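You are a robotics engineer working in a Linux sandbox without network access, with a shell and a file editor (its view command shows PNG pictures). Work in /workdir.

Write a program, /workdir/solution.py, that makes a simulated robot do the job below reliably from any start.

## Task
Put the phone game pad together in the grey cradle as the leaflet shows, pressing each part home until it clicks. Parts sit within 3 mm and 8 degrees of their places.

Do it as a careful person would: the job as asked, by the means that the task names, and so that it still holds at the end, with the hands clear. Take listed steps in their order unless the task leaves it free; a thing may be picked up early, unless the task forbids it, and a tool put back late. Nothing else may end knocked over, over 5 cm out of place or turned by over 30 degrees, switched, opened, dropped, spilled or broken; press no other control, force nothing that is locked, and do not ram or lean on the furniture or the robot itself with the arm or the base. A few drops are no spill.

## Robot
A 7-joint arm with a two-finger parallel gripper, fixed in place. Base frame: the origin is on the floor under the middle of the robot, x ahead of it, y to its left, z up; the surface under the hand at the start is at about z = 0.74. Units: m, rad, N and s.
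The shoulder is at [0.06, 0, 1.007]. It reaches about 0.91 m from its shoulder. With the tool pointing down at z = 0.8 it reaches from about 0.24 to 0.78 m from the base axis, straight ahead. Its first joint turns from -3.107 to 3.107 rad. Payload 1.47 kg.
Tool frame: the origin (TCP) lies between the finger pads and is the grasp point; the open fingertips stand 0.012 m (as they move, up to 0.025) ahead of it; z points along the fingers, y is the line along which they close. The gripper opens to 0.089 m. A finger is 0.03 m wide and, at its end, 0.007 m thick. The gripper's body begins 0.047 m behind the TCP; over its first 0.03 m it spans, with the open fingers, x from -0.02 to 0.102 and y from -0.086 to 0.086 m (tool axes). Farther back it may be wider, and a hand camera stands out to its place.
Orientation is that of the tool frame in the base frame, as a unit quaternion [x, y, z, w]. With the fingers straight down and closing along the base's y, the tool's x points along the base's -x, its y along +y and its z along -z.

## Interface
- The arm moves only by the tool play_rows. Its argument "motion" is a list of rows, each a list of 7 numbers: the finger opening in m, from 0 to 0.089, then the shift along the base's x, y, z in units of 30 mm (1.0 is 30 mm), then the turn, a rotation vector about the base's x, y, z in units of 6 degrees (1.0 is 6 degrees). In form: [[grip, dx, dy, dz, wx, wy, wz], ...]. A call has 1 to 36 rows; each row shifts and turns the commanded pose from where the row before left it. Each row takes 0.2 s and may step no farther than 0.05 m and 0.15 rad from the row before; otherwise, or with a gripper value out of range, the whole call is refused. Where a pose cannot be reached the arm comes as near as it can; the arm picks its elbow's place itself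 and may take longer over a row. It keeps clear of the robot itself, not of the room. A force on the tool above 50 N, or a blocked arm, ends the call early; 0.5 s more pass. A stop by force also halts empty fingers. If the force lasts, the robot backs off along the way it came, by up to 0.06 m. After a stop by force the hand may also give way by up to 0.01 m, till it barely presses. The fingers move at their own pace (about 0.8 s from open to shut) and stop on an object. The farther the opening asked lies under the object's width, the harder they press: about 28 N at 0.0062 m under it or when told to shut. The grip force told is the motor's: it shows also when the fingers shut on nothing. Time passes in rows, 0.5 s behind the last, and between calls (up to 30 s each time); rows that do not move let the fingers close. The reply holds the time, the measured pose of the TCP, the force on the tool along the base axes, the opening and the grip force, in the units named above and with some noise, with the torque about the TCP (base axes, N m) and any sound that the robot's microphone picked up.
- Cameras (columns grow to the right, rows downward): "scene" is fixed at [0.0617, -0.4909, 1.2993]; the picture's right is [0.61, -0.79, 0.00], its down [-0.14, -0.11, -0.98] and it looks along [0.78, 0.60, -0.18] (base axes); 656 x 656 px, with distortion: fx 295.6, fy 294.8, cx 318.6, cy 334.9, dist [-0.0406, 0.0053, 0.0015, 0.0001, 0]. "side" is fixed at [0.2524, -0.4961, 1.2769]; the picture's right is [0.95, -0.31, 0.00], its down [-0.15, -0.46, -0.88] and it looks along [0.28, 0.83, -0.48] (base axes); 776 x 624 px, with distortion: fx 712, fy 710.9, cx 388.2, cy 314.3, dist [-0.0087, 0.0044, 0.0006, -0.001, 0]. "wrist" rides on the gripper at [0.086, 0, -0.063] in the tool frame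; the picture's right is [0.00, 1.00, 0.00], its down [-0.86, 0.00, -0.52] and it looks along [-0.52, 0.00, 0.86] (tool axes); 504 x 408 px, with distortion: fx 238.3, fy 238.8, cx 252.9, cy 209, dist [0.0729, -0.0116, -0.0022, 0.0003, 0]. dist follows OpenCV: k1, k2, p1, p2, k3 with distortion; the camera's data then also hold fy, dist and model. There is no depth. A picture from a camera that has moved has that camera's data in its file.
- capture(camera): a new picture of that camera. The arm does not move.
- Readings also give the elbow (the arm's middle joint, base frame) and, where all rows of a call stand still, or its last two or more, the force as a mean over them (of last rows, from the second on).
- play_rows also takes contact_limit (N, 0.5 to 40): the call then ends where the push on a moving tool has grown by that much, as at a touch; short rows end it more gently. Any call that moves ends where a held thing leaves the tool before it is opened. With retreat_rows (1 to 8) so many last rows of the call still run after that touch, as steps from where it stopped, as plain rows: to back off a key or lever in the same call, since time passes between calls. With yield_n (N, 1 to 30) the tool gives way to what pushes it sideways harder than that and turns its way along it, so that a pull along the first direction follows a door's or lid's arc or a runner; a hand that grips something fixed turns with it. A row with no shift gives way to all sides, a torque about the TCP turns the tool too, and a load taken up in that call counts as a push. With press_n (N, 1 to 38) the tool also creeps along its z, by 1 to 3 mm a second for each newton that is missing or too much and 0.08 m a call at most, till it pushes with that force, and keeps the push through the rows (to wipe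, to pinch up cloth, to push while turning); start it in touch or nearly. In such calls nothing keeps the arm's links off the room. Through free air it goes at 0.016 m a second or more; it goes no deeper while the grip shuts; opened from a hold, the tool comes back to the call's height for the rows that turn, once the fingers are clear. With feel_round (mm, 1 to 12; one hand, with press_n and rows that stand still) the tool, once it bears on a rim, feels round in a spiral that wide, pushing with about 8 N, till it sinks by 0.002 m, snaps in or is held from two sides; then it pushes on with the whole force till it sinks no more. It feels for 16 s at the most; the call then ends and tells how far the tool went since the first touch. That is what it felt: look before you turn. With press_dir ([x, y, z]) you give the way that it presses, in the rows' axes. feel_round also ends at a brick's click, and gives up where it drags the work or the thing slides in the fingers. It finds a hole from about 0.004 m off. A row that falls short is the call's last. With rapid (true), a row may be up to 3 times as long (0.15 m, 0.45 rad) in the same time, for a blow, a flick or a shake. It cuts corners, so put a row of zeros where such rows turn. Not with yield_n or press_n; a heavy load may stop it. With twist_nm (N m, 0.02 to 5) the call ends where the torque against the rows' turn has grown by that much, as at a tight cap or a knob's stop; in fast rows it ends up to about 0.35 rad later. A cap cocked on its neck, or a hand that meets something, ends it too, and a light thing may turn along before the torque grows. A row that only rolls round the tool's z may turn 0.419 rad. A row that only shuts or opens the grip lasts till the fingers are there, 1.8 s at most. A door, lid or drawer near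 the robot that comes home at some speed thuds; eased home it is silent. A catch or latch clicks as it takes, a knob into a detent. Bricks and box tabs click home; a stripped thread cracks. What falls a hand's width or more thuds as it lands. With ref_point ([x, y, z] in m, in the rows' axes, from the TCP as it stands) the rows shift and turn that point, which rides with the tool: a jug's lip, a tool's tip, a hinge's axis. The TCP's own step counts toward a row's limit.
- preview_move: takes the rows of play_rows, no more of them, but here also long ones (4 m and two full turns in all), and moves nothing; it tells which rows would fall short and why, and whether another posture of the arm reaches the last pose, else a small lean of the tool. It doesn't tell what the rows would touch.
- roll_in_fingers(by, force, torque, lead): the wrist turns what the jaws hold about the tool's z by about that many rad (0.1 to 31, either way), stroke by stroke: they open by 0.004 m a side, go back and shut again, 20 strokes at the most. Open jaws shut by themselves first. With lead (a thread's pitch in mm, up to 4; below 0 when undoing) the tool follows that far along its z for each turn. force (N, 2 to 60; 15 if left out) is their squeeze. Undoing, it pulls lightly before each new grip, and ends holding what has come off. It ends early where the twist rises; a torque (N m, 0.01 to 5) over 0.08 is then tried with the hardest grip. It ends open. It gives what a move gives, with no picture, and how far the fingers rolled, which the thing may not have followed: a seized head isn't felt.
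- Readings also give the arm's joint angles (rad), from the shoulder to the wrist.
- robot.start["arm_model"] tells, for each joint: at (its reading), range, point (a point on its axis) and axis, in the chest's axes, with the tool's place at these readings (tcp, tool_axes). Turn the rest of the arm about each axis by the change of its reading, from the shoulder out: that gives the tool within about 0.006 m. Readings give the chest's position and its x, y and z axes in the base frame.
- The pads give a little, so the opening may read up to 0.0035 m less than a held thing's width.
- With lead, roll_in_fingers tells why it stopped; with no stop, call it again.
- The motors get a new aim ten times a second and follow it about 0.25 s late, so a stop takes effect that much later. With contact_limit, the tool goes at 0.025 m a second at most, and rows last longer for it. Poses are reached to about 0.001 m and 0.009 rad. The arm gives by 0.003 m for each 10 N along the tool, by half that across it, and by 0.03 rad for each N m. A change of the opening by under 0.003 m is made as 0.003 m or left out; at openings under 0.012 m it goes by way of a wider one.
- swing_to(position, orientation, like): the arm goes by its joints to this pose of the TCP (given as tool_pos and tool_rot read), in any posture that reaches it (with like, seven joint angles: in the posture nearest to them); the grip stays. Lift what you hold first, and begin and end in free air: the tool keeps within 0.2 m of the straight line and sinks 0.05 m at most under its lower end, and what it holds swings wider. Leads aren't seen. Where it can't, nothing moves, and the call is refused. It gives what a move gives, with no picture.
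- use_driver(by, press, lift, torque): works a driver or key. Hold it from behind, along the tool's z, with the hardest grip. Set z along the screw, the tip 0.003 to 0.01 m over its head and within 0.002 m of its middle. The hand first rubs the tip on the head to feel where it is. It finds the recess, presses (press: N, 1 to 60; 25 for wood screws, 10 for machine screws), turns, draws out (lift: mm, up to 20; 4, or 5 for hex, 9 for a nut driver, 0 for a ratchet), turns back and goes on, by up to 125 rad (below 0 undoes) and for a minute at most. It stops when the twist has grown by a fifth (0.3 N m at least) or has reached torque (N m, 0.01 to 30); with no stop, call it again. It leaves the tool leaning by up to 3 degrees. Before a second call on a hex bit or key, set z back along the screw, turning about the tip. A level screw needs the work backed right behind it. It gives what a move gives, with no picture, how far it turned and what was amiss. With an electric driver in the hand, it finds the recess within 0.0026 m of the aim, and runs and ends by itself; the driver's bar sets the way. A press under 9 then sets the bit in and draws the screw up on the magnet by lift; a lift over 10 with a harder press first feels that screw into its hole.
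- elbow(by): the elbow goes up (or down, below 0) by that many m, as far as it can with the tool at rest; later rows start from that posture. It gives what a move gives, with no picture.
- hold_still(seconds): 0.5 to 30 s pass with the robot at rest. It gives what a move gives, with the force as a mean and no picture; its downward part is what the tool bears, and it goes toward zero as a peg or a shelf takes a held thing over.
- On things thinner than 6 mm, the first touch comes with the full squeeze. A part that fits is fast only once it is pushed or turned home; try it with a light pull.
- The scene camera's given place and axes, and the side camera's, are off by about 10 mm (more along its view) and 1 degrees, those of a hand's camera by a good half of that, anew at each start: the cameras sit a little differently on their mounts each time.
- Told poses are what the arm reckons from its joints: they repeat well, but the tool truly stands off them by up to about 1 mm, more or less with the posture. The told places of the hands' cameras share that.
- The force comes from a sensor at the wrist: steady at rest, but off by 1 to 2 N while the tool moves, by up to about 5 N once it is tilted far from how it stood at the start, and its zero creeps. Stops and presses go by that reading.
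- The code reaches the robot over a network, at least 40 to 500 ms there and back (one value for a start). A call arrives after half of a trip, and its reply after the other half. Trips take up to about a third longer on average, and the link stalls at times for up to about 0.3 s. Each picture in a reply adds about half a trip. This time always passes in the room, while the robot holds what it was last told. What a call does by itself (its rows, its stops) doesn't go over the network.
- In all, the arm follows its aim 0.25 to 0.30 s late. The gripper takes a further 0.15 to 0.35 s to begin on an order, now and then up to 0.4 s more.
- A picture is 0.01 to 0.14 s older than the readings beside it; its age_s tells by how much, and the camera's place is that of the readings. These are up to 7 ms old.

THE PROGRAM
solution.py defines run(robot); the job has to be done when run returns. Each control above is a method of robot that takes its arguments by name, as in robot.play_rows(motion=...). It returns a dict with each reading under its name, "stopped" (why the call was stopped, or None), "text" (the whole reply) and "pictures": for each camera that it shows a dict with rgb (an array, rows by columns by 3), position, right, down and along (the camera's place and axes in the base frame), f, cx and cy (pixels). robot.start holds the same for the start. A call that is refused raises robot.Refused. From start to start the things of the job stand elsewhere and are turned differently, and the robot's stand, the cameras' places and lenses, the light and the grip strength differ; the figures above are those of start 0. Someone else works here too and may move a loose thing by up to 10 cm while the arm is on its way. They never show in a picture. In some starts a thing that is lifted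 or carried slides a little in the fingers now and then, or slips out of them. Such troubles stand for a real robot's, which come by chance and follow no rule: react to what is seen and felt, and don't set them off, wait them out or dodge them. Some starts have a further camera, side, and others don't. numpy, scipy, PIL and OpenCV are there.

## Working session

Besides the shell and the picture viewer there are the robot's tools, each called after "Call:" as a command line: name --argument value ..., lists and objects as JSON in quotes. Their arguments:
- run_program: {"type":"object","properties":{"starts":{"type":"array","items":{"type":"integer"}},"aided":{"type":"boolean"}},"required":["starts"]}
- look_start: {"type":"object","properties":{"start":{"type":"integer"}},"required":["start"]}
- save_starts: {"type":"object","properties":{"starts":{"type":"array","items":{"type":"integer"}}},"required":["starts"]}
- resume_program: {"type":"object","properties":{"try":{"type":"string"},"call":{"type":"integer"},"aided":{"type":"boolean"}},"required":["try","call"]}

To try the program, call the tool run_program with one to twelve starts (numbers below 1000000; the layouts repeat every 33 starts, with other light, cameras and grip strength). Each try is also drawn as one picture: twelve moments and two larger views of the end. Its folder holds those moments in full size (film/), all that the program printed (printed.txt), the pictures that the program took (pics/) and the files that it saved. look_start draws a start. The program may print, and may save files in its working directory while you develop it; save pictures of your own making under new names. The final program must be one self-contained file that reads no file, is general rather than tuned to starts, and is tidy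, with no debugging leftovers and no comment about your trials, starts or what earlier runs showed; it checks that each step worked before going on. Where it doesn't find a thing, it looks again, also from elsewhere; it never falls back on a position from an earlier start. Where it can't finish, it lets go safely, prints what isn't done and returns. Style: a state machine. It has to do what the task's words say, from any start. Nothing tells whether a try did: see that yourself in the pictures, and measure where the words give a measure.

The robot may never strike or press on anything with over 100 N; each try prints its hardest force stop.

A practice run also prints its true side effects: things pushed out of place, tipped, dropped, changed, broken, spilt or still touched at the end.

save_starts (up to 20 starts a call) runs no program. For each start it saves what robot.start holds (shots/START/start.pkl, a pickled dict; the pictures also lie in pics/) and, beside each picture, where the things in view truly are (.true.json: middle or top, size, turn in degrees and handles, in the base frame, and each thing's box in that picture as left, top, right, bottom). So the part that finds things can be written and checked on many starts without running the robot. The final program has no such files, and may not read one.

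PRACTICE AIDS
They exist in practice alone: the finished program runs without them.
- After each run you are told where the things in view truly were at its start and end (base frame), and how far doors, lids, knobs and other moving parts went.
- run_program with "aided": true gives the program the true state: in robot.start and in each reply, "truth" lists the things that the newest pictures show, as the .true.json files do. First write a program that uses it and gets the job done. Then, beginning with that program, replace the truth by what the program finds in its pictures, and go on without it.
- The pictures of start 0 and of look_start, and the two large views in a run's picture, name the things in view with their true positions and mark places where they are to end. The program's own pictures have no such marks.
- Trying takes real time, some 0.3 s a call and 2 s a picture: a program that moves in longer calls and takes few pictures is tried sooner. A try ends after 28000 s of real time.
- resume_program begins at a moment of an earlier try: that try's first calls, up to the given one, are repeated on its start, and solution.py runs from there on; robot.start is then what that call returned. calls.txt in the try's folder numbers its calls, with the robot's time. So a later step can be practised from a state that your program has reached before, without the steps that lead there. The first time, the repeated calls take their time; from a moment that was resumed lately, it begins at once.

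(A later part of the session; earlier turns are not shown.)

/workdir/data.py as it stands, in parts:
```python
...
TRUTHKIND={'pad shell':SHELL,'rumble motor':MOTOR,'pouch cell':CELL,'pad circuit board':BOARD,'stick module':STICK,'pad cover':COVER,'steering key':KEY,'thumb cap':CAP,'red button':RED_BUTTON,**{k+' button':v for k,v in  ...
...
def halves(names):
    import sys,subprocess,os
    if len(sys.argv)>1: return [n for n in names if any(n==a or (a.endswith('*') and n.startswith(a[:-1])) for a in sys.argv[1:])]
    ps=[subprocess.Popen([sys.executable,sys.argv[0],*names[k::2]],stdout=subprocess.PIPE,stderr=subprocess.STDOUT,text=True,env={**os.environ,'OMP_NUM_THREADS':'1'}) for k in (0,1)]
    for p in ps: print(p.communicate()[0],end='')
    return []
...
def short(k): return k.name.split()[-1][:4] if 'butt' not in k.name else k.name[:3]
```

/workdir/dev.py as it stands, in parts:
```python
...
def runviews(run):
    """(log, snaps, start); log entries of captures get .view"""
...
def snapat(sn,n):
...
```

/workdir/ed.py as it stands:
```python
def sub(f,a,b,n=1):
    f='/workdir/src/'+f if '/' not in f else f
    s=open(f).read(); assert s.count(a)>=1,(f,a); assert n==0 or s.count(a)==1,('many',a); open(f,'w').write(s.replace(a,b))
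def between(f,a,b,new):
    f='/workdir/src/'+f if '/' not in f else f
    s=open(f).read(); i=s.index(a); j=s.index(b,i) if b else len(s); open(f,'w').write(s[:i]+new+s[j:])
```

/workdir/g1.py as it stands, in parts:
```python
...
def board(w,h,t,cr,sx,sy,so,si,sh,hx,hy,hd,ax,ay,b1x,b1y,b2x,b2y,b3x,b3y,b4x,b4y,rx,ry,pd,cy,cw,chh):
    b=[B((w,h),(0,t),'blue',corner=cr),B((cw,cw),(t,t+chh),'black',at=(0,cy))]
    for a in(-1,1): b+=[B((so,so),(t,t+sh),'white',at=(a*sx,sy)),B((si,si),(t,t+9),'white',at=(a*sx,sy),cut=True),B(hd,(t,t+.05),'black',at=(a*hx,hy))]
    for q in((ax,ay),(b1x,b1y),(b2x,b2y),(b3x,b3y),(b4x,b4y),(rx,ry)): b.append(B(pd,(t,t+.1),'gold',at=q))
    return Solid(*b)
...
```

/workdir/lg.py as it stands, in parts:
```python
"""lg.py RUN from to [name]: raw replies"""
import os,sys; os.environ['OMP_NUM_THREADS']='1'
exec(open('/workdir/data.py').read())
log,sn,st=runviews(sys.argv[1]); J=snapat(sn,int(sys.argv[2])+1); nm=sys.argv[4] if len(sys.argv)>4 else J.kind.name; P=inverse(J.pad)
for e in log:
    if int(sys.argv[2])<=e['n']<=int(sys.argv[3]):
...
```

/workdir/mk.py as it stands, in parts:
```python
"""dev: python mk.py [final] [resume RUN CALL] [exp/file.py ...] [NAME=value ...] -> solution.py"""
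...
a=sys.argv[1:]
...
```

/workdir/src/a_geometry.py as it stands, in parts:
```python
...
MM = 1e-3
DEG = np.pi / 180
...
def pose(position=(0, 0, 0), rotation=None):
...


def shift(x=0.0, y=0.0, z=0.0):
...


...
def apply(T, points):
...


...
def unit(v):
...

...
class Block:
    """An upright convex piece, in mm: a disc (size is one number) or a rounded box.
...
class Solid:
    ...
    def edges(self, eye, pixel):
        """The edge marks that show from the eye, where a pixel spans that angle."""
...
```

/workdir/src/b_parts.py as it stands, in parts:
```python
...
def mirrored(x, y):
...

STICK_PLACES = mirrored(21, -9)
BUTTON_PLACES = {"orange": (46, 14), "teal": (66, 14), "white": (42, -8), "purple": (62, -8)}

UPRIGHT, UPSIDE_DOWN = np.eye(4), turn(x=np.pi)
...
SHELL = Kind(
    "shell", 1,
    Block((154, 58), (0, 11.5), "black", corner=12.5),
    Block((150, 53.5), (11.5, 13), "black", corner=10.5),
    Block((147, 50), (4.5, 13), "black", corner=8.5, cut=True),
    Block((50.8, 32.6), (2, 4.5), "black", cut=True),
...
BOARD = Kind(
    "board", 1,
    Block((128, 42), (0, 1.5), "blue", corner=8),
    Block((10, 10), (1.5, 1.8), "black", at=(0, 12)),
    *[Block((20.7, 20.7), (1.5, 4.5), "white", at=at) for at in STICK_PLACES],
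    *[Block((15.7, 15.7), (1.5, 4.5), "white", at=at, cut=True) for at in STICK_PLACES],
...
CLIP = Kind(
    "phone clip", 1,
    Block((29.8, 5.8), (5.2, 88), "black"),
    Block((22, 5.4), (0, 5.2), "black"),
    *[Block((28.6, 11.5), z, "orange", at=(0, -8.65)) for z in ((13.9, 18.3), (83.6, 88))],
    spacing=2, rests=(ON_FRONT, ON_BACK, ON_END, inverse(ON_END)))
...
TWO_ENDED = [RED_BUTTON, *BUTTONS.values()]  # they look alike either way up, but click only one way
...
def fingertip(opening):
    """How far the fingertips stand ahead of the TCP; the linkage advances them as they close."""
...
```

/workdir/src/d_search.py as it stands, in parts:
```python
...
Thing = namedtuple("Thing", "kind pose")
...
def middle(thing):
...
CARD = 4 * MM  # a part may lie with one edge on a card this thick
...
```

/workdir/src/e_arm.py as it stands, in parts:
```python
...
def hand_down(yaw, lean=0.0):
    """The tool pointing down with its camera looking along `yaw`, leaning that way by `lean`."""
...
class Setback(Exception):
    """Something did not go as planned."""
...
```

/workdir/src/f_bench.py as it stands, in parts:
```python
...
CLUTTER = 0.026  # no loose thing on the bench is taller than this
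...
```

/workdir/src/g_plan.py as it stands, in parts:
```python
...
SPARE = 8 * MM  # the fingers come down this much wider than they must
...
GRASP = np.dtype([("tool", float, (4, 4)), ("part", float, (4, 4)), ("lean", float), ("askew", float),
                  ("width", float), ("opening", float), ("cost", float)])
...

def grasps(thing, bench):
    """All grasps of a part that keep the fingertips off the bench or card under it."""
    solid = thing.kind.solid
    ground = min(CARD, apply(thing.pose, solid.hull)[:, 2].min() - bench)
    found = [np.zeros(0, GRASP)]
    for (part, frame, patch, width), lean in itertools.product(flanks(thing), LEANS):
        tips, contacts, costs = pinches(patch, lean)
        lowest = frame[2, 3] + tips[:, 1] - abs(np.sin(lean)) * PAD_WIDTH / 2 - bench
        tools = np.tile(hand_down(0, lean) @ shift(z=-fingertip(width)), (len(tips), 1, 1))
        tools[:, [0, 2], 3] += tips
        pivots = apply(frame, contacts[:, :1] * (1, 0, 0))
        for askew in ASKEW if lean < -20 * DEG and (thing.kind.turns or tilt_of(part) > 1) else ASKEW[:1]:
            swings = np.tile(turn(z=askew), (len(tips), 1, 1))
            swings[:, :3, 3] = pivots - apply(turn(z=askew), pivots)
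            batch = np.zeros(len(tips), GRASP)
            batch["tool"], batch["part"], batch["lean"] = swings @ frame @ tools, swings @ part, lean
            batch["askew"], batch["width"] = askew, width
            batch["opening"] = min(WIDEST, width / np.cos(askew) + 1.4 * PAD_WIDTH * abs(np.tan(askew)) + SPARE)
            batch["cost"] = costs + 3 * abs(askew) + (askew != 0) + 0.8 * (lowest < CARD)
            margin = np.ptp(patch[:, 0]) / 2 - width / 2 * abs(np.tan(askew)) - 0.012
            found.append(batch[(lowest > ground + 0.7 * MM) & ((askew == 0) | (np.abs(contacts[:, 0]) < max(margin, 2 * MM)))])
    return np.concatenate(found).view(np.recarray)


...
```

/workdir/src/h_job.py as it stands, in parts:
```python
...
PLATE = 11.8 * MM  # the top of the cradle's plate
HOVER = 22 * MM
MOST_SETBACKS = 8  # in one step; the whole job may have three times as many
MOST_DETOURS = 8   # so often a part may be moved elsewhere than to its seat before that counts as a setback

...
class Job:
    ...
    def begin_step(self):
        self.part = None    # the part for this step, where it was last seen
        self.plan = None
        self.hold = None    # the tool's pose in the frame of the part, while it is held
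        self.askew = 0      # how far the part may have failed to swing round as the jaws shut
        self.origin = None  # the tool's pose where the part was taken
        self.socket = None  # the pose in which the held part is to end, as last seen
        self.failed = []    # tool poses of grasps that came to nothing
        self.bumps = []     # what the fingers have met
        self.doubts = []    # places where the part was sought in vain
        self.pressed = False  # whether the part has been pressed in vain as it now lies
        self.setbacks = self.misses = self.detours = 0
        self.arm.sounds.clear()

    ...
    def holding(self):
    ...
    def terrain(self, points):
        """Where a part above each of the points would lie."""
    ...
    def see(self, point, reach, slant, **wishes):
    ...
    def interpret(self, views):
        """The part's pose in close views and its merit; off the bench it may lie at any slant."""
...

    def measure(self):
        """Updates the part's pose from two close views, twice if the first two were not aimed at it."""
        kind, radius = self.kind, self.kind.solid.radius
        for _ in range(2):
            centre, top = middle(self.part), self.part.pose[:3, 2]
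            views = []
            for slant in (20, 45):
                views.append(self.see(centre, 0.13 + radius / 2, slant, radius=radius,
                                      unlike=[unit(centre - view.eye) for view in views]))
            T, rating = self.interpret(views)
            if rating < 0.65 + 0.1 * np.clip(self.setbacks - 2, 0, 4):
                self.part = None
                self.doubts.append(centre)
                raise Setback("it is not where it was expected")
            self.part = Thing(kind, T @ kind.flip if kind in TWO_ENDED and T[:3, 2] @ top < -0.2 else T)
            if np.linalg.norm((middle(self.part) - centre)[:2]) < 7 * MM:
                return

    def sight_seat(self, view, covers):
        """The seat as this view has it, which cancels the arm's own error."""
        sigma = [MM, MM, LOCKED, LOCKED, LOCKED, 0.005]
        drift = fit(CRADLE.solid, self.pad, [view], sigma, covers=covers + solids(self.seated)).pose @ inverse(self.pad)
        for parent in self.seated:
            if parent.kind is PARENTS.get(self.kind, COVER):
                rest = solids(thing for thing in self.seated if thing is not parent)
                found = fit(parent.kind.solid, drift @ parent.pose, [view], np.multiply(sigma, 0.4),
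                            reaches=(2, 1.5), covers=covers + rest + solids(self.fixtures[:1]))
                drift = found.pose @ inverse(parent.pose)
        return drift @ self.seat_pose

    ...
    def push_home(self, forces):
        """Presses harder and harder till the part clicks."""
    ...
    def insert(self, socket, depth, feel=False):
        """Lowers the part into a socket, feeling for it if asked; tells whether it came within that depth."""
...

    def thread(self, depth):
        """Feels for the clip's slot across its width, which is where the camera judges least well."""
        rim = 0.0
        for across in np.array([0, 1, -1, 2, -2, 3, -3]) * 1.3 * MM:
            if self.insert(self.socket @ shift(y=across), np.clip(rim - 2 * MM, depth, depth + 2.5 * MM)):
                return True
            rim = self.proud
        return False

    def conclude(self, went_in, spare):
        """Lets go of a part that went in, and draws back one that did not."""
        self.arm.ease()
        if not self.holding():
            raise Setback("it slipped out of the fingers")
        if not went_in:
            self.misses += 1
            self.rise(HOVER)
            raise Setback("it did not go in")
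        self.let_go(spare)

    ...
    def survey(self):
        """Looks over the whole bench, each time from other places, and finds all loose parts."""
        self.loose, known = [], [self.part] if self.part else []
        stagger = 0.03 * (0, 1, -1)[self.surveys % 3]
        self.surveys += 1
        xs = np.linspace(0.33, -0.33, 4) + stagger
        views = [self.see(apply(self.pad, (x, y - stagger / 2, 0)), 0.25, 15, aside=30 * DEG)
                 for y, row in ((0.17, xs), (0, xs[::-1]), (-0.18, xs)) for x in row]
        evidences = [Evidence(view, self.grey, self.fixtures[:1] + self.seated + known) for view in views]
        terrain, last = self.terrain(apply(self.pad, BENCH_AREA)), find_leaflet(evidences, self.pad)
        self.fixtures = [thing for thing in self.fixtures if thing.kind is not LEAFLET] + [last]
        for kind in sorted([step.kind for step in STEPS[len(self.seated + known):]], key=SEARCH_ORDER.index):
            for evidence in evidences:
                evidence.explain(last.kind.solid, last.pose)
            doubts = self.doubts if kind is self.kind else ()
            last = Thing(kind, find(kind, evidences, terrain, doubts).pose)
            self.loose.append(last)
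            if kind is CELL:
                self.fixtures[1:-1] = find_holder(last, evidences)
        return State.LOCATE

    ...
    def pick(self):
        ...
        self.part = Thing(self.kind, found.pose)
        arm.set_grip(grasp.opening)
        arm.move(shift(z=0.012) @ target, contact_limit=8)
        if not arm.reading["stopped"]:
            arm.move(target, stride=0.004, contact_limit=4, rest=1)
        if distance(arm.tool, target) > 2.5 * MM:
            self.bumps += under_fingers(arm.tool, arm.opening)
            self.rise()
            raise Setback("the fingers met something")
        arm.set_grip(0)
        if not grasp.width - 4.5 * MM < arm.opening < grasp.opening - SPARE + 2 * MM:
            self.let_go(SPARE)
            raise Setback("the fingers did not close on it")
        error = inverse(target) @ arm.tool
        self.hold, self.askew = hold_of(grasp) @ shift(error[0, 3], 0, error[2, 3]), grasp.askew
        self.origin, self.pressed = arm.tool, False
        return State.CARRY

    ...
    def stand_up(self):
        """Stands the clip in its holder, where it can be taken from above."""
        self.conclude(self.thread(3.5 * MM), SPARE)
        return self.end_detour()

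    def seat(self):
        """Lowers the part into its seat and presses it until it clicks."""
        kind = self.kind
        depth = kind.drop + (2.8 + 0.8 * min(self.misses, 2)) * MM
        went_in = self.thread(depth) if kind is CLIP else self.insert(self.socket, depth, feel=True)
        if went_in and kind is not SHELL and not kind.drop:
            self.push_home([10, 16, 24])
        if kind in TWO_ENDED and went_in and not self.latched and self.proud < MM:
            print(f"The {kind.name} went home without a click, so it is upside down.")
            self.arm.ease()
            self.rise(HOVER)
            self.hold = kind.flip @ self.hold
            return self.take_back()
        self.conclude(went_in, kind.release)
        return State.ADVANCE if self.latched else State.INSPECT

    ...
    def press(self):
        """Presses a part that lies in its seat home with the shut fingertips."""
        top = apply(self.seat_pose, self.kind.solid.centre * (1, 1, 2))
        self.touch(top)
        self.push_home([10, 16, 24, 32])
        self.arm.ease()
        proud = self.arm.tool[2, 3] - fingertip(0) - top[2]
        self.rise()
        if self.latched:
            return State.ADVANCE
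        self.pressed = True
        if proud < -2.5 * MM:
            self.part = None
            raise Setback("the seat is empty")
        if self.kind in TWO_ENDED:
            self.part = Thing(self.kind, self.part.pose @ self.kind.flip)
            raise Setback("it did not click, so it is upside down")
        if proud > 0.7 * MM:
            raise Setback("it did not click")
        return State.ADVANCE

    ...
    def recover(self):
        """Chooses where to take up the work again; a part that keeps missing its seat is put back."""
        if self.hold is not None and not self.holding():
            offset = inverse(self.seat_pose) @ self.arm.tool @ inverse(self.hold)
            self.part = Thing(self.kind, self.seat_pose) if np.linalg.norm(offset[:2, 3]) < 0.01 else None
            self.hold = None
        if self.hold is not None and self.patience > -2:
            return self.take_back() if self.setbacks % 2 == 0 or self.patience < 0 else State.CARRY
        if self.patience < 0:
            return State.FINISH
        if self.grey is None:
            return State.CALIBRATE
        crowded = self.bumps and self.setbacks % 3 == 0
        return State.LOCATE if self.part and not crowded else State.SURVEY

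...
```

View /workdir/v/a.png

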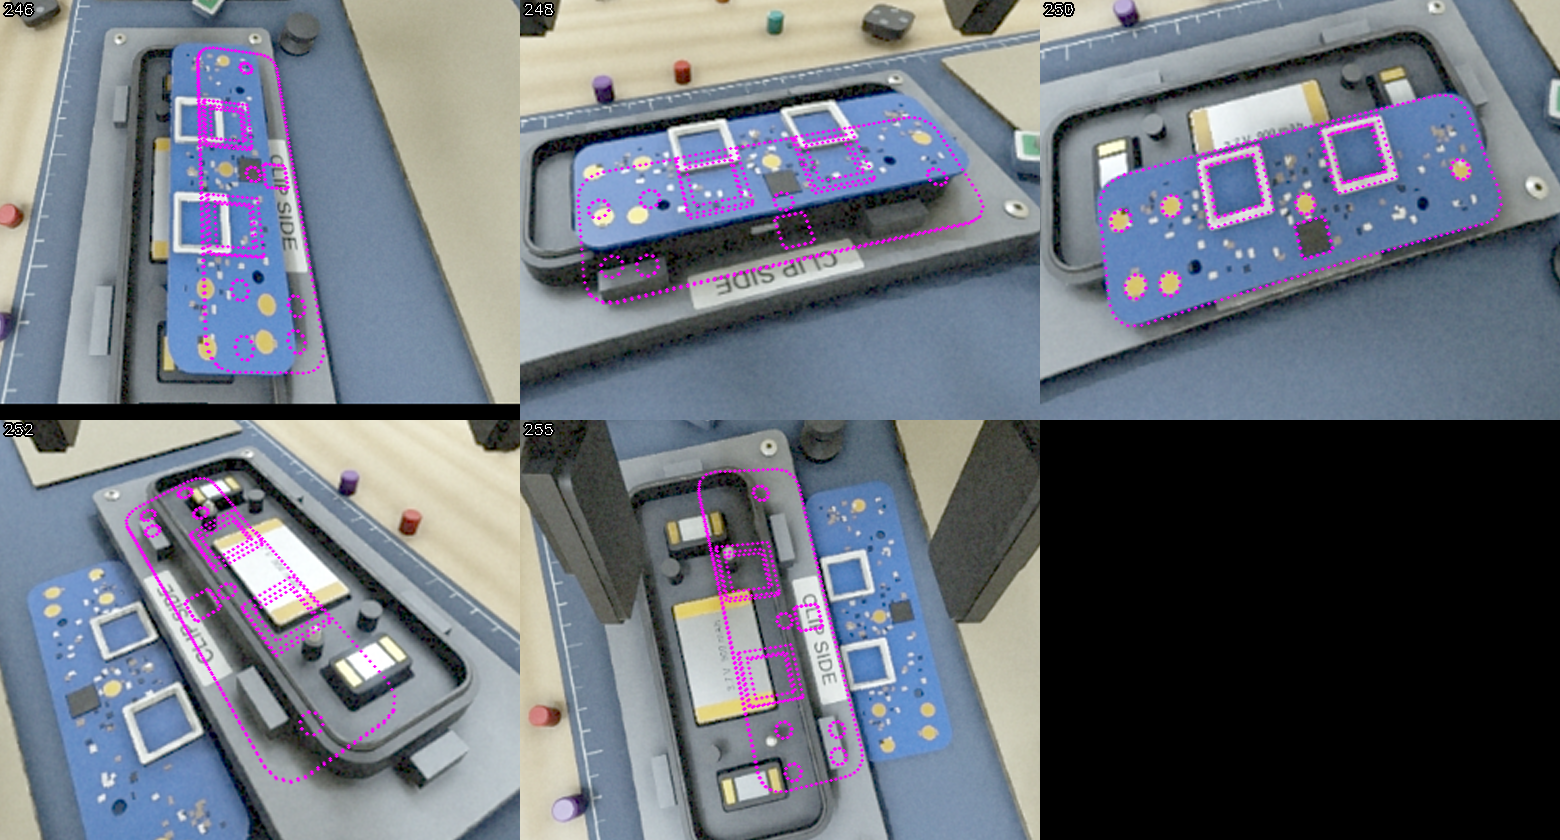

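```bash
cd /workdir && cat > t51.py <<'E'
"""ratings of interpret for parts off the bench, with the error against the truth"""
exec(open('data.py').read())
for run in halves([d.split('/')[-1] for d in sorted(glob.glob('runs/02[345]_*'))]):
  log,sn,st=runviews(run); out=[]
  for (n,name,_),(m,*_) in zip(sn,sn[1:]):
    if name not in('locate','inspect'): continue
    J=snapat([x for x in sn if x[0]==n and x[1]==name],n); V=[e['view'] for e in log if 'view' in e and n<e['n']<=m][:2]
    if J.part is None: J.part=J.loose.pop([t.kind for t in J.loose].index(J.kind))
    k=J.kind; centre=middle(J.part); place=J.terrain(centre)
    if len(V)<2 or not(place[2]>J.pad[2,3]+CARD or centre[2]>J.pad[2,3]+CLUTTER): continue
    T,r=J.interpret(V); c=apply(T,k.solid.centre)
    tr=[t for t in V[-1].truth or [] if TRUTHKIND.get(t['name'],CLIP if 'clip' in t['name'] else None) is k]
    e=min([np.linalg.norm((c-t['centre'])[:2])*1000 for t in tr],default=-1)
    out.append(f"{n}{short(k)} {r:.2f} e{e:.0f}")
  print(run[1:3],run[-3:],' | '.join(out),flush=True)
E
grep -n "def snapat" -A8 data.py dev.py | head -20; time OMP_NUM_THREADS=1 python t51.py
```

```text
dev.py:36:def snapat(sn,n):
dev.py-37-    import types
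dev.py-38-    def dec(v):
dev.py-39-        if isinstance(v,tuple) and v and isinstance(v[0],str) and v[0]=='T': return Thing(KINDS[v[1]],v[2])
dev.py-40-        if isinstance(v,tuple) and v and isinstance(v[0],str) and v[0]=='P':
dev.py-41-            g=np.zeros(1,GRASP)
dev.py-42-            for k in v[1]: g[k]=v[1][k]
dev.py-43-            return Plan(g.view(np.recarray)[0],v[2],CRADLE if v[3] is True else KINDS.get(v[3]))
dev.py-44-        if isinstance(v,list): return [dec(x) for x in v]
23 167 86shel 0.99 e2 | 200cell 1.45 e1 | 232boar 1.77 e2 | 485red 1.63 e2 | 489red 1.70 e2 | 505red 1.67 e2
23 174 77shel 1.02 e2 | 148cell 1.53 e2 | 197boar 1.79 e1 | 462whi 1.12 e1 | 466whi 1.20 e2 | 488whi 1.20 e2 | 503whi 1.06 e1 | 645pur 1.77 e2 | 660pur 1.89 e1
23 186 75shel 0.94 e1 | 89shel 0.93 e0 | 125shel 1.05 e0 | 146shel 0.98 e0 | 227cell 1.50 e0 | 292boar 1.80 e0 | 799clip 1.76 e-1
23 189 79shel 0.92 e0 | 149cell 1.50 e1 | 185boar 1.80 e1 | 402ora 1.82 e1 | 417ora 1.82 e0
23 196 94shel 1.03 e0 | 149moto 1.34 e0 | 220cell 1.44 e0 | 255boar 1.82 e1
24 200 86shel 0.93 e0 | 163cell 1.48 e0 | 198boar 1.79 e0 | 557clip 1.62 e-1 | 563clip 1.48 e-1
24 206 76shel 0.97 e1 | 106moto 1.30 e1 | 160cell 1.47 e1 | 198boar 1.69 e1
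24 212 80shel 0.97 e1 | 135moto 1.29 e0 | 167cell 1.45 e1 | 201boar 1.79 e1
24 225 75shel 1.09 e0 | 149cell 1.52 e1 | 182boar 1.84 e0 | 526clip 1.89 e-1
25 232 81shel 0.93 e1 | 175cell 1.50 e1 | 209boar 1.79 e1 | 267modu 1.53 e1 | 526clip 1.67 e-1
25 236 83shel 1.07 e0 | 157moto 1.27 e1 | 220cell 1.50 e1 | 244boar 1.76 e0 | 261boar 0.70 e43 | 277boar 0.73 e51
25 241 84shel 0.97 e0 | 154cell 1.49 e1 | 188boar 1.73 e0
25 243 91shel 0.89 e0 | 183cell 1.51 e1 | 223boar 1.71 e1 | 598clip 0.70 e-1 | 608clip 0.78 e-1 | 621clip 0.82 e-1 | 635clip 0.84 e-1 | 639clip 0.90 e-1 | 644clip 0.79 e-1
25 246 93shel 0.89 e0 | 164cell 1.47 e0 | 195boar 1.73 e1
23 172 82shel 1.08 e1 | 192cell 1.52 e1 | 230boar 1.81 e1 | 537clip 1.78 e-1
23 181 87shel 1.00 e1 | 114moto 1.28 e0 | 169cell 1.49 e1 | 206boar 1.75 e1
23 187 81shel 0.84 e0 | 151cell 1.39 e0 | 199boar 1.71 e1 | 517clip 1.60 e-1
23 191 77shel 1.00 e0 | 150cell 1.49 e0 | 184boar 1.74 e1
24 198 73shel 0.99 e0 | 179cell 1.49 e0 | 215boar 1.80 e1 | 544clip 1.71 e-1
24 202 91shel 0.91 e1 | 167cell 1.49 e1 | 198boar 1.80 e1 | 547clip 1.71 e-1
24 207 75shel 1.04 e1 | 176cell 1.48 e1 | 221boar 1.77 e1 | 607clip 1.66 e-1
24 217 90shel 0.98 e1 | 119moto 1.31 e1 | 388cell 1.44 e0 | 423boar 1.76 e1 | 558key 1.26 e1
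24 229 85shel 1.00 e1 | 116moto 1.27 e1 | 174cell 1.48 e1 | 209boar 1.79 e1 | 599clip 1.57 e-1
25 234 92shel 1.01 e0 | 118moto 1.28 e0 | 174cell 1.51 e1 | 215boar 1.81 e1 | 221boar 1.77 e1 | 240boar 1.72 e1
25 237 77shel 1.02 e0 | 149cell 1.49 e1 | 186boar 1.78 e1 | 495clip 1.76 e-1
25 242 85shel 0.97 e1 | 115moto 1.29 e1 | 157moto 1.33 e1 | 197cell 1.45 e0 | 235boar 1.70 e1
25 244 81shel 0.95 e1 | 152cell 1.49 e0 | 212boar 1.82 e1 | 541clip 1.61 e-1
25 248 82shel 1.04 e1 | 151cell 1.52 e1 | 187boar 1.76 e1
real	7m21.903s
user	10m32.353s
sys	0m6.921s
```

```bash
cd /workdir && python - <<'E'
from ed import *
f='h_job.py'
sub(f,'MOST_SETBACKS = 8  # in one step','MOST_SETBACKS = 12  # in one step')
sub(f,'MOST_DETOURS = 8   # so','MOST_DETOURS = 8    # so')
sub(f,'''        self.setbacks = self.misses = self.detours = 0
''','''        self.wary = False     # whether there has been a setback since the last survey
        self.setbacks = self.misses = self.detours = 0
''')
between(f,'    def measure(self):','    def sight_seat','''    def measure(self):
        """Updates the part's pose from two close views, twice if the first two leave doubt."""
        kind, radius = self.kind, self.kind.solid.radius
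        needed = LEAST_MERIT + self.wary * (0.1 if kind is SHELL else 0.3)
        for _ in range(2):
            centre, top = middle(self.part), self.part.pose[:3, 2]
            views = []
            for slant in (20, 45):
                views.append(self.see(centre, 0.13 + radius / 2, slant, radius=radius,
                                      unlike=[unit(centre - view.eye) for view in views]))
            T, rating = self.interpret(views)
            self.part = Thing(kind, T @ kind.flip if kind in TWO_ENDED and T[:3, 2] @ top < -0.2 else T)
            aimed = np.linalg.norm((middle(self.part) - centre)[:2]) < 7 * MM
            if rating < LEAST_MERIT or (aimed and rating >= needed):
                break
        if rating < needed:
            self.part = None
            self.doubts.append(centre)
            raise Setback("it is not where it was expected")

''')
sub(f,'HOVER = 22 * MM\n','HOVER = 22 * MM\nLEAST_MERIT = 0.65  # of a fit that counts as a sighting\n')
sub(f,'''        self.loose, known = [], [self.part] if self.part else []
''','''        self.loose, self.wary, known = [], False, [self.part] if self.part else []
''')
sub(f,'''        if self.hold is not None and not self.holding():
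            offset''','''        self.wary = True
        if self.hold is not None and not self.holding():
            offset''')
between(f,'    def thread(self, depth):','    def conclude','''    def thread(self, depth, sink, forces=()):
        """Feels for the clip's slot across it, where the camera judges least well, and then along it.

        The clip is in when it clicks under the forces, or stands by `sink` lower than on the rim.
        """
        places, levels = [self.socket @ shift(y=count * 1.3 * MM) for count in (0, 1, -1, 2, -2, 3, -3)], []
        for place in places:
            low = self.insert(place, depth)
            levels.append(self.proud)
            if low:
                self.push_home(forces)
                if self.latched or not forces:
                    return True
            if np.ptp(levels) > 1.3 * MM:
                return any(self.insert(places[np.argmin(levels)] @ shift(along * MM), max(depth, max(levels) - sink))
                           for along in (0, 0.8, -0.8))
        return False

''')
sub(f,'self.thread(3.5 * MM), SPARE)','self.thread(3.5 * MM, 9 * MM), SPARE)')
sub(f,'''        went_in = self.thread(depth) if kind is CLIP else self.insert(self.socket, depth, feel=True)
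        if went_in and kind is not SHELL and not kind.drop:
            self.push_home([10, 16, 24])
''','''        went_in = self.thread(depth, 1.3 * MM, PUSHES) if kind is CLIP else self.insert(self.socket, depth, feel=True)
        if went_in and kind is not SHELL and not kind.drop:
            self.push_home(PUSHES)
''')
sub(f,'self.push_home([10, 16, 24, 32])','self.push_home([*PUSHES, 32])')
sub(f,'HOVER = 22 * MM\n','HOVER = 22 * MM\nPUSHES = (10, 16, 24)\n')
g='g_plan.py'
sub(g,'''def grasps(thing, bench):''','''def socket_grasps(board):
    """Grasps of the board by one of its sockets, for when the fingertips cannot get beside its edges."""
    ways = list(itertools.product(STICK_PLACES, range(0, 360, 90), (0, 5, -5, 10, -10)))
    batch = np.zeros(len(ways), GRASP)
    batch["tool"] = [board.pose @ shift(x * MM, y * MM, 2.4 * MM) @ hand_down(yaw * DEG)
                     @ shift(aside * MM, 0, -fingertip(SOCKET * MM)) for (x, y), yaw, aside in ways]
    batch["part"], batch["width"], batch["opening"] = board.pose, SOCKET * MM, SOCKET * MM + SPARE / 2
    batch["cost"] = [8 + 0.1 * abs(aside) for _, _, aside in ways]
    return batch


def grasps(thing, bench):''')
sub(g,'    found = [np.zeros(0, GRASP)]\n','    found = [socket_grasps(thing) if thing.kind is BOARD else np.zeros(0, GRASP)]\n')
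b='b_parts.py'
sub(b,'STICK_PLACES = mirrored(21, -9)\n','STICK_PLACES = mirrored(21, -9)\nSOCKET = 20.7  # the outer width of the frames on the board that take the stick modules\n')
sub(b,'Block((20.7, 20.7), (1.5','Block((SOCKET, SOCKET), (1.5')
sub(f,'''            raise Setback("the fingers met something")
''','''            raise Setback("the fingers met something")
        if self.kind is BOARD and grasp.width < 2 * SOCKET * MM:
            arm.press(3)
''')
E
sed -i 's/self.failed = \[\]    #/self.failed = []    #/' src/h_job.py
grep -n "'wary'\|def _unsnap" -A0 exp/log.py; python mk.py resume 025_start236 305 STOP_AT=6
```

```text
54:def _unsnap(J,data):
/workdir/runs/025_start236 305 locate
```

Call:
resume_program --try "025_start236" --call 305 --aided true

```text
start 236: the program ran to its end; ended at 937 s after 129 calls; force stops 0; side effects: none; picture: runs/026_start236/film.png
truly, at the start (base frame, m): pad shell middle [0.703, 0.072, 0.754], turned -90.0 degrees; pouch cell middle [0.59, -0.248, 0.756], turned -86.0 degrees; rumble motor middle [0.586, -0.339, 0.745], turned 42.0 degrees; rumble motor middle [0.396, -0.291, 0.745], turned -47.0 degrees; pad circuit board middle [0.697, 0.247, 0.754], turned -85.0 degrees; stick module middle [0.36, -0.016, 0.748], turned 0.0 degrees; stick module middle [0.564, 0.141, 0.751], turned 147.0 degrees; pad cover middle [0.709, -0.115, 0.753], turned -86.0 degrees; steering key middle [0.456, 0.137, 0.746], turned 38.0 degrees; red button middle [0.468, 0.014, 0.745], turned 122.0 degrees; orange button middle [0.388, 0.058, 0.746], turned 97.0 degrees; teal button middle [0.434, 0.078, 0.746], turned -90.0 degrees; purple button middle [0.473, -0.026, 0.746], turned 32.0 degrees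; white button middle [0.397, 0.301, 0.746], turned -38.0 degrees; thumb cap middle [0.616, 0.115, 0.749], turned 64.0 degrees; thumb cap middle [0.595, 0.389, 0.749], turned 150.0 degrees
truly, at the end (base frame, m): pad shell middle [0.55, 0.02, 0.762], turned -90.0 degrees; pouch cell middle [0.55, 0.02, 0.758], turned 90.0 degrees; rumble motor middle [0.55, 0.073, 0.76], turned 90.0 degrees; rumble motor middle [0.55, -0.033, 0.76], turned 90.0 degrees; pad circuit board middle [0.625, 0.023, 0.742], turned -91.0 degrees; stick module middle [0.36, -0.016, 0.748], turned 0.0 degrees; stick module middle [0.564, 0.141, 0.751], turned 147.0 degrees; pad cover middle [0.709, -0.115, 0.753], turned -86.0 degrees; steering key middle [0.456, 0.137, 0.746], turned 38.0 degrees; red button middle [0.468, 0.014, 0.745], turned 122.0 degrees; orange button middle [0.388, 0.058, 0.746], turned 97.0 degrees; teal button middle [0.434, 0.078, 0.746], turned -90.0 degrees; purple button middle [0.473, -0.026, 0.746], turned 32.0 degrees; white button middle [0.397, 0.301, 0.746], turned -38.0 degrees; thumb cap middle [0.616, 0.115, 0.749], turned 64.0 degrees; thumb cap middle [0.595, 0.389, 0.749], turned 150.0 degrees
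pick (board): the fingers did not close on it
pick (board): the fingers did not close on it
pick (board): the fingers did not close on it
pick (board): the fingers did not close on it
pick (board): the fingers did not close on it
pick (board): the fingers did not close on it
pick (board): the fingers did not close on it
pick (board): the fingers did not close on it
pick (board): the fingers did not close on it
Not done: board, stick module, stick module, cover, red button, steering key, orange button, teal button, white button, purple button, thumb cap, thumb cap, phone clip
calls 434 t 937 cpu 72 MB 181
```

```bash
cd /workdir && W=400 ./tr.sh 026_start236 | head -8; python lg.py 026_start236 310 336 board | cut -c1-170 | grep -v capt
```

```text
[305] LOCATE 4 board | refine [-6.3 70.7 0. ] y-1.4 t0.0 1.48 | at [-6.3 70.7 0. ] y-1.4 t0.0 plan home w21/25 l0>0 [-21. -4. 2.4] cpu7
[310] PICK 4 board | fit board [-0.25 -0. 0. ] [-0. -0. -0.1] 0.78 | p3} F [-0. -1.3 3.2] | !! Setback('the fingers did not close on it')
[320] RECOVER 4 board
[320] LOCATE 4 board | refine [-6.6 71.2 -0. ] y-1.5 t0.0 1.49 | at [-6.6 71.2 -0. ] y-1.5 t0.0 plan home w21/25 l0>0 [-21. -4. 2.4] cpu8
[324] PICK 4 board | fit board [0.1 -0.05 0. ] [-0. -0. -0.] 0.79 | p3} F [-0.4 0.6 2.9] | !! Setback('the fingers did not close on it')
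[334] RECOVER 4 board
[334] LOCATE 4 board | refine [-5.4 71.4 -0. ] y-1.4 t0.0 1.47 | at [-5.4 71.4 -0. ] y-1.4 t0.0 plan home w21/25 l0>0 [-21. -4. 2.4] cpu8
311 pick play 9 0.05 0.0 [ 0.1 -0.1  0. ] [-28.3  66.9  60.5]   [([-7, 71, 2], -1, 0)]
312 pick play 2 0.05 0.0 [-0.4 -0.1  0. ] [-28.4  67.   57.4]   [([-7, 71, 2], -1, 0)]
314 pick play 1 0.0248 0.1 [-0.4 -0.1  0. ] [-28.4  67.   57.5]   [([-7, 71, 2], -1, 0)]
315 pick play 1 0.0248 0.1 [-0.1 -0.3  0.6] [-28.   67.1  39.4]   [([-7, 71, 2], -1, 0)]
316 pick play 5 0.0248 0.1 [-0.3 -0.1  0. ] [-28.   67.2  27.7]   [([-7, 71, 2], -1, 0)]
317 pick play 5 0.0248 0.1 [-0.  -1.3  3.2] [-27.8  67.5  26.3]   [([-7, 71, 2], -1, 0)]
318 pick play 1 0.0188 25.5 [-0.1 -1.8  5.6] [-27.6  67.9  26.7]   [([-7, 71, 2], -1, 0)]
319 pick play 1 0.0288 0.0 [-0.2  0.2 -0.1] [-27.5  67.7  26.6]   [([-7, 71, 2], -1, 0)]
320 pick play 1 0.0288 0.0 [-0.5 -0.2 -0.3] [-28.7  66.5  58.5]   [([-7, 71, 2], -1, 0)]
321 loca play 4 0.0888 0.0 [-0.6  0.2 -0.1] [-6.4 25.9 95.5]   [([-7, 71, 2], -1, 0)]
323 loca play 13 0.0888 0.0 [-0.2  0.3 -0.3] [-20.8  74.4  78. ]   [([-7, 71, 2], -1, 0)]
325 pick play 13 0.05 0.1 [-0.  -0.2 -0.1] [-27.5  68.1  60.7]   [([-7, 71, 2], -1, 0)]
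326 pick play 2 0.05 0.1 [-0.2  0.   0. ] [-27.5  68.3  57.5]   [([-7, 71, 2], -1, 0)]
328 pick play 1 0.0248 0.0 [-0.2  0.2 -0. ] [-27.5  68.3  57.6]   [([-7, 71, 2], -1, 0)]
329 pick play 1 0.0248 0.0 [-0.4 -0.1 -0.1] [-27.2  68.   39.2]   [([-7, 71, 2], -1, 0)]
330 pick play 4 0.0248 0.0 [-0.1 -0.2 -0.2] [-27.   68.1  27.9]   [([-7, 71, 2], -1, 0)]
331 pick play 5 0.0248 0.0 [-0.4  0.6  2.9] [-27.   68.7  26.3]   [([-7, 72, 2], -2, 0)]
332 pick play 1 0.0188 27.6 [-0.5 -0.7  2.9] [-26.8  68.9  26.6]   [([-6, 72, 2], -1, 0)]
333 pick play 1 0.0288 0.0 [-0.4 -0.7  3.2] [-27.3  68.1  26.2]   [([-6, 72, 2], -1, 0)]
334 pick play 1 0.0288 0.0 [-0.5 -0.1 -0.1] [-27.   68.   59.6]   [([-6, 72, 2], -1, 0)]
335 loca play 4 0.0888 0.0 [-0.9 -0.3  0. ] [-6.6 26.8 96.2]   [([-6, 72, 2], -1, 0)]
```

```bash
cd /workdir && sed -i 's|SOCKET \* MM + SPARE / 2|SOCKET * MM + SPARE|' src/g_plan.py && python mk.py resume 025_start236 305 STOP_AT=6
```

```text
/workdir/runs/025_start236 305 locate
```

Call:
resume_program --try "025_start236" --call 305 --aided true

```text
start 236: the program ran to its end; ended at 782 s after 59 calls; force stops 0; side effects: none; picture: runs/027_start236/film.png
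truly, at the start (base frame, m): pad shell middle [0.703, 0.072, 0.754], turned -90.0 degrees; pouch cell middle [0.59, -0.248, 0.756], turned -86.0 degrees; rumble motor middle [0.586, -0.339, 0.745], turned 42.0 degrees; rumble motor middle [0.396, -0.291, 0.745], turned -47.0 degrees; pad circuit board middle [0.697, 0.247, 0.754], turned -85.0 degrees; stick module middle [0.36, -0.016, 0.748], turned 0.0 degrees; stick module middle [0.564, 0.141, 0.751], turned 147.0 degrees; pad cover middle [0.709, -0.115, 0.753], turned -86.0 degrees; steering key middle [0.456, 0.137, 0.746], turned 38.0 degrees; red button middle [0.468, 0.014, 0.745], turned 122.0 degrees; orange button middle [0.388, 0.058, 0.746], turned 97.0 degrees; teal button middle [0.434, 0.078, 0.746], turned -90.0 degrees; purple button middle [0.473, -0.026, 0.746], turned 32.0 degrees; white button middle [0.397, 0.301, 0.746], turned -38.0 degrees; thumb cap middle [0.616, 0.115, 0.749], turned 64.0 degrees; thumb cap middle [0.595, 0.389, 0.749], turned 150.0 degrees
truly, at the end (base frame, m): pad shell middle [0.55, 0.021, 0.762], turned -90.0 degrees; pouch cell middle [0.55, 0.021, 0.758], turned 90.0 degrees; rumble motor middle [0.55, 0.074, 0.76], turned 90.0 degrees; rumble motor middle [0.55, -0.032, 0.76], turned 90.0 degrees; pad circuit board middle [0.55, 0.021, 0.769], turned -90.0 degrees; stick module middle [0.36, -0.016, 0.748], turned 0.0 degrees; stick module middle [0.541, 0.042, 0.777], turned 1.0 degrees; pad cover middle [0.709, -0.115, 0.753], turned -86.0 degrees; steering key middle [0.456, 0.137, 0.746], turned 38.0 degrees; red button middle [0.468, 0.014, 0.745], turned 122.0 degrees; orange button middle [0.388, 0.058, 0.746], turned 97.0 degrees; teal button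 middle [0.434, 0.078, 0.746], turned -90.0 degrees; purple button middle [0.473, -0.026, 0.746], turned 32.0 degrees; white button middle [0.397, 0.301, 0.746], turned -38.0 degrees; thumb cap middle [0.616, 0.115, 0.749], turned 64.0 degrees; thumb cap middle [0.595, 0.389, 0.749], turned 150.0 degrees
WATCHDOG locate
Not done: stick module, cover, red button, steering key, orange button, teal button, white button, purple button, thumb cap, thumb cap, phone clip
calls 364 t 782 cpu 19 MB 179
```

```bash
cd /workdir && W=600 ./tr.sh 027_start236 | head -8; python lg.py 027_start236 314 330 board | cut -c1-170 | grep -v capt; for s in 234 244; do echo == $s; W=700 ./tr.sh 025_start$s | grep " board" | grep -v "ADVANCE\|SURVEY\|RECOVER"; done
```

```text
[305] LOCATE 4 board | refine [-6.3 70.6 0. ] y-1.5 t0.0 1.46 | at [-6.3 70.6 0. ] y-1.5 t0.0 plan home w21/29 l0>0 [-21. -4. 2.4] cpu8
[310] PICK 4 board | fit board [0.01 0.09 -0. ] [-0. -0. -0.1] 0.8 | p3} F [0.1 0.7 3.1] 
[317] CARRY 4 board | fit board [-0.42 0.73 -0. ] [0. 0. 1.1] 0.7 | fit board [-0.23 0.3 0.5 ] [-0.3 0. 0.9] 0.73 | fit cradle [0.22 0.06 0. ] [-0. -0. -0.] 0.76 | fit shell [0.04 -0.54 0. ] [0. 0. 0.1] 0.42
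[320] SEAT 4 board | c2 [0. 0.6 2. ] F [-0.5 0. 0.2] LIM  | p5 [-0.1 1. 1.7] F [-0.4 0.4 4.3] | p2 [0.2 0.4 1.8] F [-1.4 0.6 2.2] 
[326] INSPECT 4 board | examine [-0.2 -0.6 28.4] y-0.5 t0.8 0.88
[330] PRESS 4 board | c2 [-0.6 -0.2 30.5] F [-0.2 -0.4 0.2] LIM  | p4} [-0.6 0.7 30. ] F [-0.2 -1.1 4.7] | p10 [-0.6 1.2 29.8] F [-0.5 -0.7 8.8] | p16 [-0.6 0.7 28.9] F [-0.2 -2.2 15. ] snap | p2 [-0.1 -0.9 29.3] F [-0.2 0.5 2.8] 
[338] ADVANCE 4 board
314 pick play 1 0.0288 0.1 [-0.2  0.   0.2] [-28.   67.   39.4]   [([-7, 71, 2], -1, 0)]
315 pick play 5 0.0288 0.0 [-0.2  0.   0.1] [-28.   67.   27.3]   [([-7, 71, 2], -1, 0)]
316 pick play 5 0.0288 0.0 [0.1 0.7 3.1] [-27.8  67.9  26.3]   [([-7, 71, 2], -1, 0)]
317 pick play 1 0.0188 27.6 [ 0.4 -0.6  4.1] [-27.   67.8  26.7]   [([-6, 71, 2], -1, 0)]
318 carr play 5 0.0188 27.6 [-0.8  0.  -0.4] [-21.2  -4.7  72.4]   [([0, -1, 48], 0, 1)]
319 carr play 2 0.0188 28.0 [-0.4 -0.1 -0.1] [-20.7  -3.1  75.6]   [([0, 1, 51], 0, 1)]
321 seat play 1 0.0188 27.7 [-0.7 -0.3 -0.2] [-20.6  -4.5  73.4]   [([0, -1, 49], 0, 1)]
322 seat play 13 0.0188 27.8 [-0.5  0.   0.2] [-20.4  -4.   55. ] stopped in row 12: the force on the tool changed b  [([0, 0, 31], 0, 0)]
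323 seat play 5 0.0188 28.0 [-0.4  0.4  4.3] [-20.5  -3.6  54.7]   [([0, 0, 30], -1, 0)]
324 seat play 7 0.0188 27.6 [-1.4  0.6  2.2] [-20.2  -4.1  54.8]   [([1, 0, 30], 0, 0)]
325 seat play 1 0.024 0.1 [ 1.2 -0.   2. ] [-19.5  -4.2  54.4]   [([-1, -1, 30], -1, 0)]
326 seat play 1 0.024 0.0 [-0.5  0.   0.1] [-20.2  -4.4  89.1]   [([-1, -1, 30], -1, 0)]
327 insp play 4 0.0888 0.1 [-0.1 -0.2 -0.2] [  0.2 -45.  123.2]   [([-1, -1, 30], -1, 0)]
329 insp play 13 0.0888 0.0 [-0.4 -0.1 -0.3] [-13.9   4.1 105.9]   [([-1, -1, 30], -1, 0)]
== 234
[188] LOCATE 4 board | refine [-187.1 142.7 12. ] y4.4 t0.0 1.55 | at [-187.1 142.7 12. ] y4.4 t0.0 plan home w42/50 l0>0 [-1.6 -0. -4.8] cpu5
[196] PICK 4 board | fit board [0.03 0.11 0. ] [-0. 0. 0.] 0.87
[205] CARRY 4 board | fit board [1.16 0.16 0. ] [0. -0. -0.3] 0.67 | fit board [1.15 0.17 1.66] [0. -0.7 -0.3] 0.73 | fit cradle [-0.37 0.32 -0. ] [0. -0. -0.] 0.87 | fit shell [0.13 -0.37 0. ] [-0. 0. 0.1] 0.21
[209] SEAT 4 board | c2 [0.3 -0.5 4.5] F [-0.1 -0.7 0.6] LIM  | p5 [0.3 -0.5 4. ] F [0.1 0.3 4. ] | p2 [0.4 -1. 4.2] F [-0.7 -0.1 3.4] 
[215] INSPECT 4 board | examine [-0.6 -2.8 30.5] y-3.5 t2.5 0.86 | !! Setback('it does not lie in its seat')
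[221] LOCATE 4 board | examine [-0.5 -2.8 30.1] y-3.5 t2.2 0.85 | at [-0.5 -2.8 30.1] y-3.5 t2.2 plan home w42/50 l0>2 [-6.2 -0. -4.3] cpu2
[226] PICK 4 board | fit board [0.06 -0.12 0. ] [0. -0. -0.] 0.85
[232] CARRY 4 board | fit board [-0.45 0.17 -0. ] [0. -0. -0.8] 0.71 | fit board [-0.28 0.18 -0.35] [0. 0.4 -0.7] 0.77 | fit cradle [-0.2 0.39 -0. ] [0. -0. -0.1] 0.81 | fit shell [-0.12 0.13 -0. ] [0. -0. -0.] 0.2
[234] SEAT 4 board | c2 [-0. 0. 4.4] F [0.3 0.1 1. ] LIM  | p5 [-0. 0.2 4. ] F [0.4 -1.9 5. ] | p2 [0. -0.5 4.2] F [0. -0.2 2.2] 
[240] INSPECT 4 board | examine [-0.3 0.1 28.6] y0.3 t0.2 0.86
[245] PRESS 4 board | c2 [0.1 0.2 30.9] F [-0. 0.1 0.9] LIM  | p4} [-0.2 0.2 30.7] F [0.9 -0.2 3.9] | p10 [-0.2 1. 30.3] F [-0.3 0.5 8.2] | p16 [-0.1 0.9 29.3] F [1.2 -1.9 14. ] snap | p2 [-0.2 -1.6 29.6] F [0.6 -0.4 3.4] 
[265] CARRY 5 stick module | fit stick module [-0.15 0.16 -0. ] [0. -0. -0.7] 0.8 | fit stick module [-0.05 0.14 0.07] [0. 0. -0.3] 0.79 | fit cradle [-0.37 0.09 -0. ] [0. -0. -0.] 0.91 | fit board [-0.11 -0.09 0. ] [-0. 0. 0.3] 0.76
[288] CARRY 6 stick module | fit stick module [-0.66 0.22 -0. ] [-0. 0. 0.1] 0.82 | fit stick module [-0.09 0.24 0.01] [-0. 0. 0.1] 0.79 | fit cradle [-0.72 0.28 -0. ] [0. -0. -0.1] 0.87 | fit board [-0.35 -0.04 -0. ] [-0. 0. 0.3] 0.71
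== 244
[166] LOCATE 4 board | refine [-169.1 165.5 12. ] y2.1 t0.0 1.61 | at [-169.1 165.5 12. ] y2.1 t0.0 plan home w42/70 l-25>-25 [-0.2 -0. 1.5] cpu4
[171] PICK 4 board | fit board [0.51 -0.2 0. ] [-0. -0. 0.] 0.89
[178] CARRY 4 board | fit board [-0.51 -0.62 -0. ] [-0. -0. 0.4] 0.35 | fit board [-0.13 -0.75 -0.3 ] [0. -0. -0.5] 0.41 | fit cradle [-0.14 0.6 0. ] [-0. -0. 0.] 0.92 | fit shell [0.04 0.25 0. ] [0. 0. -0.2] 0.46
[182] SEAT 4 board | c2 [-0.3 3.5 9.2] F [-1.3 6.3 3.9] LIM  | p5 [-1. 6.9 10.7] F [0.2 1.3 -0.5] stopped in row 2: the held thing left the tool; the commanded pose is  | p10feel2.5} [-1.2 9.7 5.3] F [-2.4 -0.4 8.3] | p5 [-1.1 9.2 5.4] F [-0.6 1.1 4.6] | p2 [0. 9. 5.4] F [-0. 1. 1.7] | !! Setback('it slipped out of the fingers')
[212] LOCATE 4 board | examine [0.6 0.4 28.7] y-0.3 t0.1 0.82 | at [0.6 0.4 28.7] y-0.3 t0.1 plan home w42/70 l-25>-25 [-0.2 -0. 1.5] cpu2
[217] PRESS 4 board | c2 [-0.4 0.4 30.5] F [0.5 -0.1 0.7] LIM  | p4} [-0.6 0.6 30.4] F [0.3 0.2 3.2] | p10 [-0.9 0.9 30.2] F [0.2 0.3 8.6] | p16 [-1. 0.1 29.1] F [0.3 -0.9 14.3] snap | p2 [-0.2 -1.4 29.2] F [-0.1 1.1 2.5] 
[238] CARRY 5 stick module | fit stick module [0.05 0.19 0. ] [-0. -0. 0.9] 0.8 | fit stick module [0.03 0.19 -0.49] [-0. -0. 0.3] 0.78 | fit cradle [0.02 0.11 0. ] [0. 0. -0.] 0.86 | fit board [0.6 0.35 0. ] [0. 0. -0.2] 0.77
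[260] CARRY 6 stick module | fit stick module [0.22 0.15 0. ] [-0. -0. 1.7] 0.84 | fit stick module [0.07 0.13 -0.36] [-0. -0. 0.8] 0.84 | fit cradle [0.04 0.4 0. ] [0. 0. -0.] 0.93 | fit board [0.23 0.39 0. ] [0. 0. -0.2] 0.7
```

```bash
cd /workdir && for s in 234 236 243 248; do grep -B2 -A1 " pop" runs/025_start$s/trace.txt | cut -c1-130; grep -B12 " pop" runs/025_start$s/trace.txt | grep "SEAT\|PRESS" | tail -1; done; W=1500 ./tr.sh 025_start244 | grep "STAND_UP"; W=300 ./tr.sh 025_start243 | grep "LOCATE.*thumb cap"
```

```text
[114 t233]     {'press_n': 10, 'yield_n': 1.5} [-0.4  0.7  0.9] F [-0.2 -2.8 11.2] w 0.0239  
[115 t235]     {'press_n': 16, 'yield_n': 1.5} [-0.6  0.6  0.1] F [-0.2 -2.8 15.3] w 0.0239  snap
[116 t237]     {'press_n': 2, 'yield_n': 1} [-0.7 -1.1  1.1] F [0.5 0.6 3. ] w 0.0239  pop
[117 t238]     {} [-1.4 -2.4 33.2] F [-0.2 -0.7  1.2] w 0.0274  
[110 t225] SEAT 1 motor
[153 t326]     {'press_n': 10, 'yield_n': 1.5} [0.3 1.  0.7] F [-0.2 -2.4 10.2] w 0.024  
[154 t328]     {'press_n': 16, 'yield_n': 1.5} [ 0.3  0.7 -0.3] F [-0.  -3.9 15.5] w 0.024  snap
[155 t330]     {'press_n': 2, 'yield_n': 1} [ 0.6 -0.7  0.1] F [-0.4 -0.2  2.9] w 0.024  pop
[156 t332]     {} [-0.1 -0.9 32.8] F [-0.3 -0.2 -0.2] w 0.0268  
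[149 t318] SEAT 1 motor
[159 t332]     {'press_n': 10, 'yield_n': 1.5} [-0.4  1.1  1.1] F [ 0.7 -0.1  8.2] w 0.024  
[160 t333]     {'press_n': 16, 'yield_n': 1.5} [-0.2  0.9  0.1] F [ 0.9 -2.3 16.3] w 0.024  snap
[161 t335]     {'press_n': 2, 'yield_n': 1} [ 0.4 -0.2  0.5] F [-1.3  2.2  1.9] w 0.024  pop
[162 t337]     {} [ 1.3 -1.5 32.5] F [-0.7  1.   2.4] w 0.0269  snap
[155 t324] SEAT 2 motor
[401 t817]     {'press_n': 5, 'yield_n': 1.5} [0.1 1.  0.6] F [ 1.1 -2.4  5.6] w 0.0101  
[402 t818]     {'press_n': 10, 'yield_n': 1.5} [ 0.1  0.6 -0.7] F [ 1.4 -3.3  9.6] w 0.0101  snap
[403 t821]     {'press_n': 2, 'yield_n': 1} [ 0.5 -0.7 -0.3] F [ 0.6 -0.3  1.1] w 0.0101  pop
[404 t822]     {} [ 3.9 -0.8 30.3] F [ 0.5 -0.3  0.5] w 0.0137  snap
[398 t810] SEAT 11 teal button
[509] STAND_UP 16 phone clip | c2 [-0.2 0.5 12.9] F [-0.2 -1.3 0.8] LIM  | p5 [-0.3 0.7 12.8] F [-0.9 -2.6 6.7] | c2 [0.2 1.3 13.2] F [-0.3 -1.2 1.2] LIM  | p5 [0.3 1.5 13.1] F [-0.3 -1.5 4.5] | c2 [-0.7 -1.1 11.9] F [-0.5 -0.8 0.4] LIM  | p5 [-0.6 -0.8 11.7] F [-0.9 -2.4 4.5] | c2 [0.4 2.2 13. ] F [-0.2 -1. 1. ] LIM  | p5 [0.4 2.4 13. ] F [-0.3 -1.6 4.9] | c2 [-0.1 -2.6 13.2] F [-0.4 -1. 1.3] LIM  | p5 [-0. -2.5 13.1] F [-0.5 -1.5 4.6] | c2 [0.3 4.2 13.3] F [-0.3 -0.7 1. ] LIM  | p5 [0.4 4.3 13.3] F [-0.5 -1.1 5. ] | c2 [-0.5 -4.3 13.3] F [-0.2 -0.9 1.1] LIM  | p5 [-0.5 -4.1 13.2] F [-0.3 -1.6 4.7] | p2 [-0.5 -4. 13.2] F [-0.3 -1. 3.3] | !! Setback('it did not go in')
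[535] STAND_UP 16 phone clip | c2 [0.2 -0.3 7.2] F [-0.6 -0.7 0.9] LIM  | p5 [0.5 -0.5 3.1] F [-0.4 -0.6 0.8] | p2 [0.5 -0.4 0.8] F [-0.5 -0.6 0.9] 
[453] LOCATE 14 thumb cap | refine [-59.1 -62.7 0. ] y90.0 t0.0 0.65 | !! Setback('it is not where it was expected')
[482] LOCATE 14 thumb cap | refine [-294.6 -159.3 0. ] y90.0 t0.0 1.41 | at [-294.6 -159.3 0. ] y90.0 t0.0 plan home w19/27 l0>0 [0. -0. 8.9] cpu5
[506] LOCATE 15 thumb cap | refine [-58.9 -62.7 0. ] y90.0 t0.0 0.41 | !! Setback('it is not where it was expected')
[540] LOCATE 15 thumb cap | refine [-58.9 -62.5 0. ] y90.0 t0.0 1.19 | at [-58.9 -62.5 0. ] y90.0 t0.0 plan home w19/27 l0>-0 [-2.5 -0. 8.9] cpu4
```

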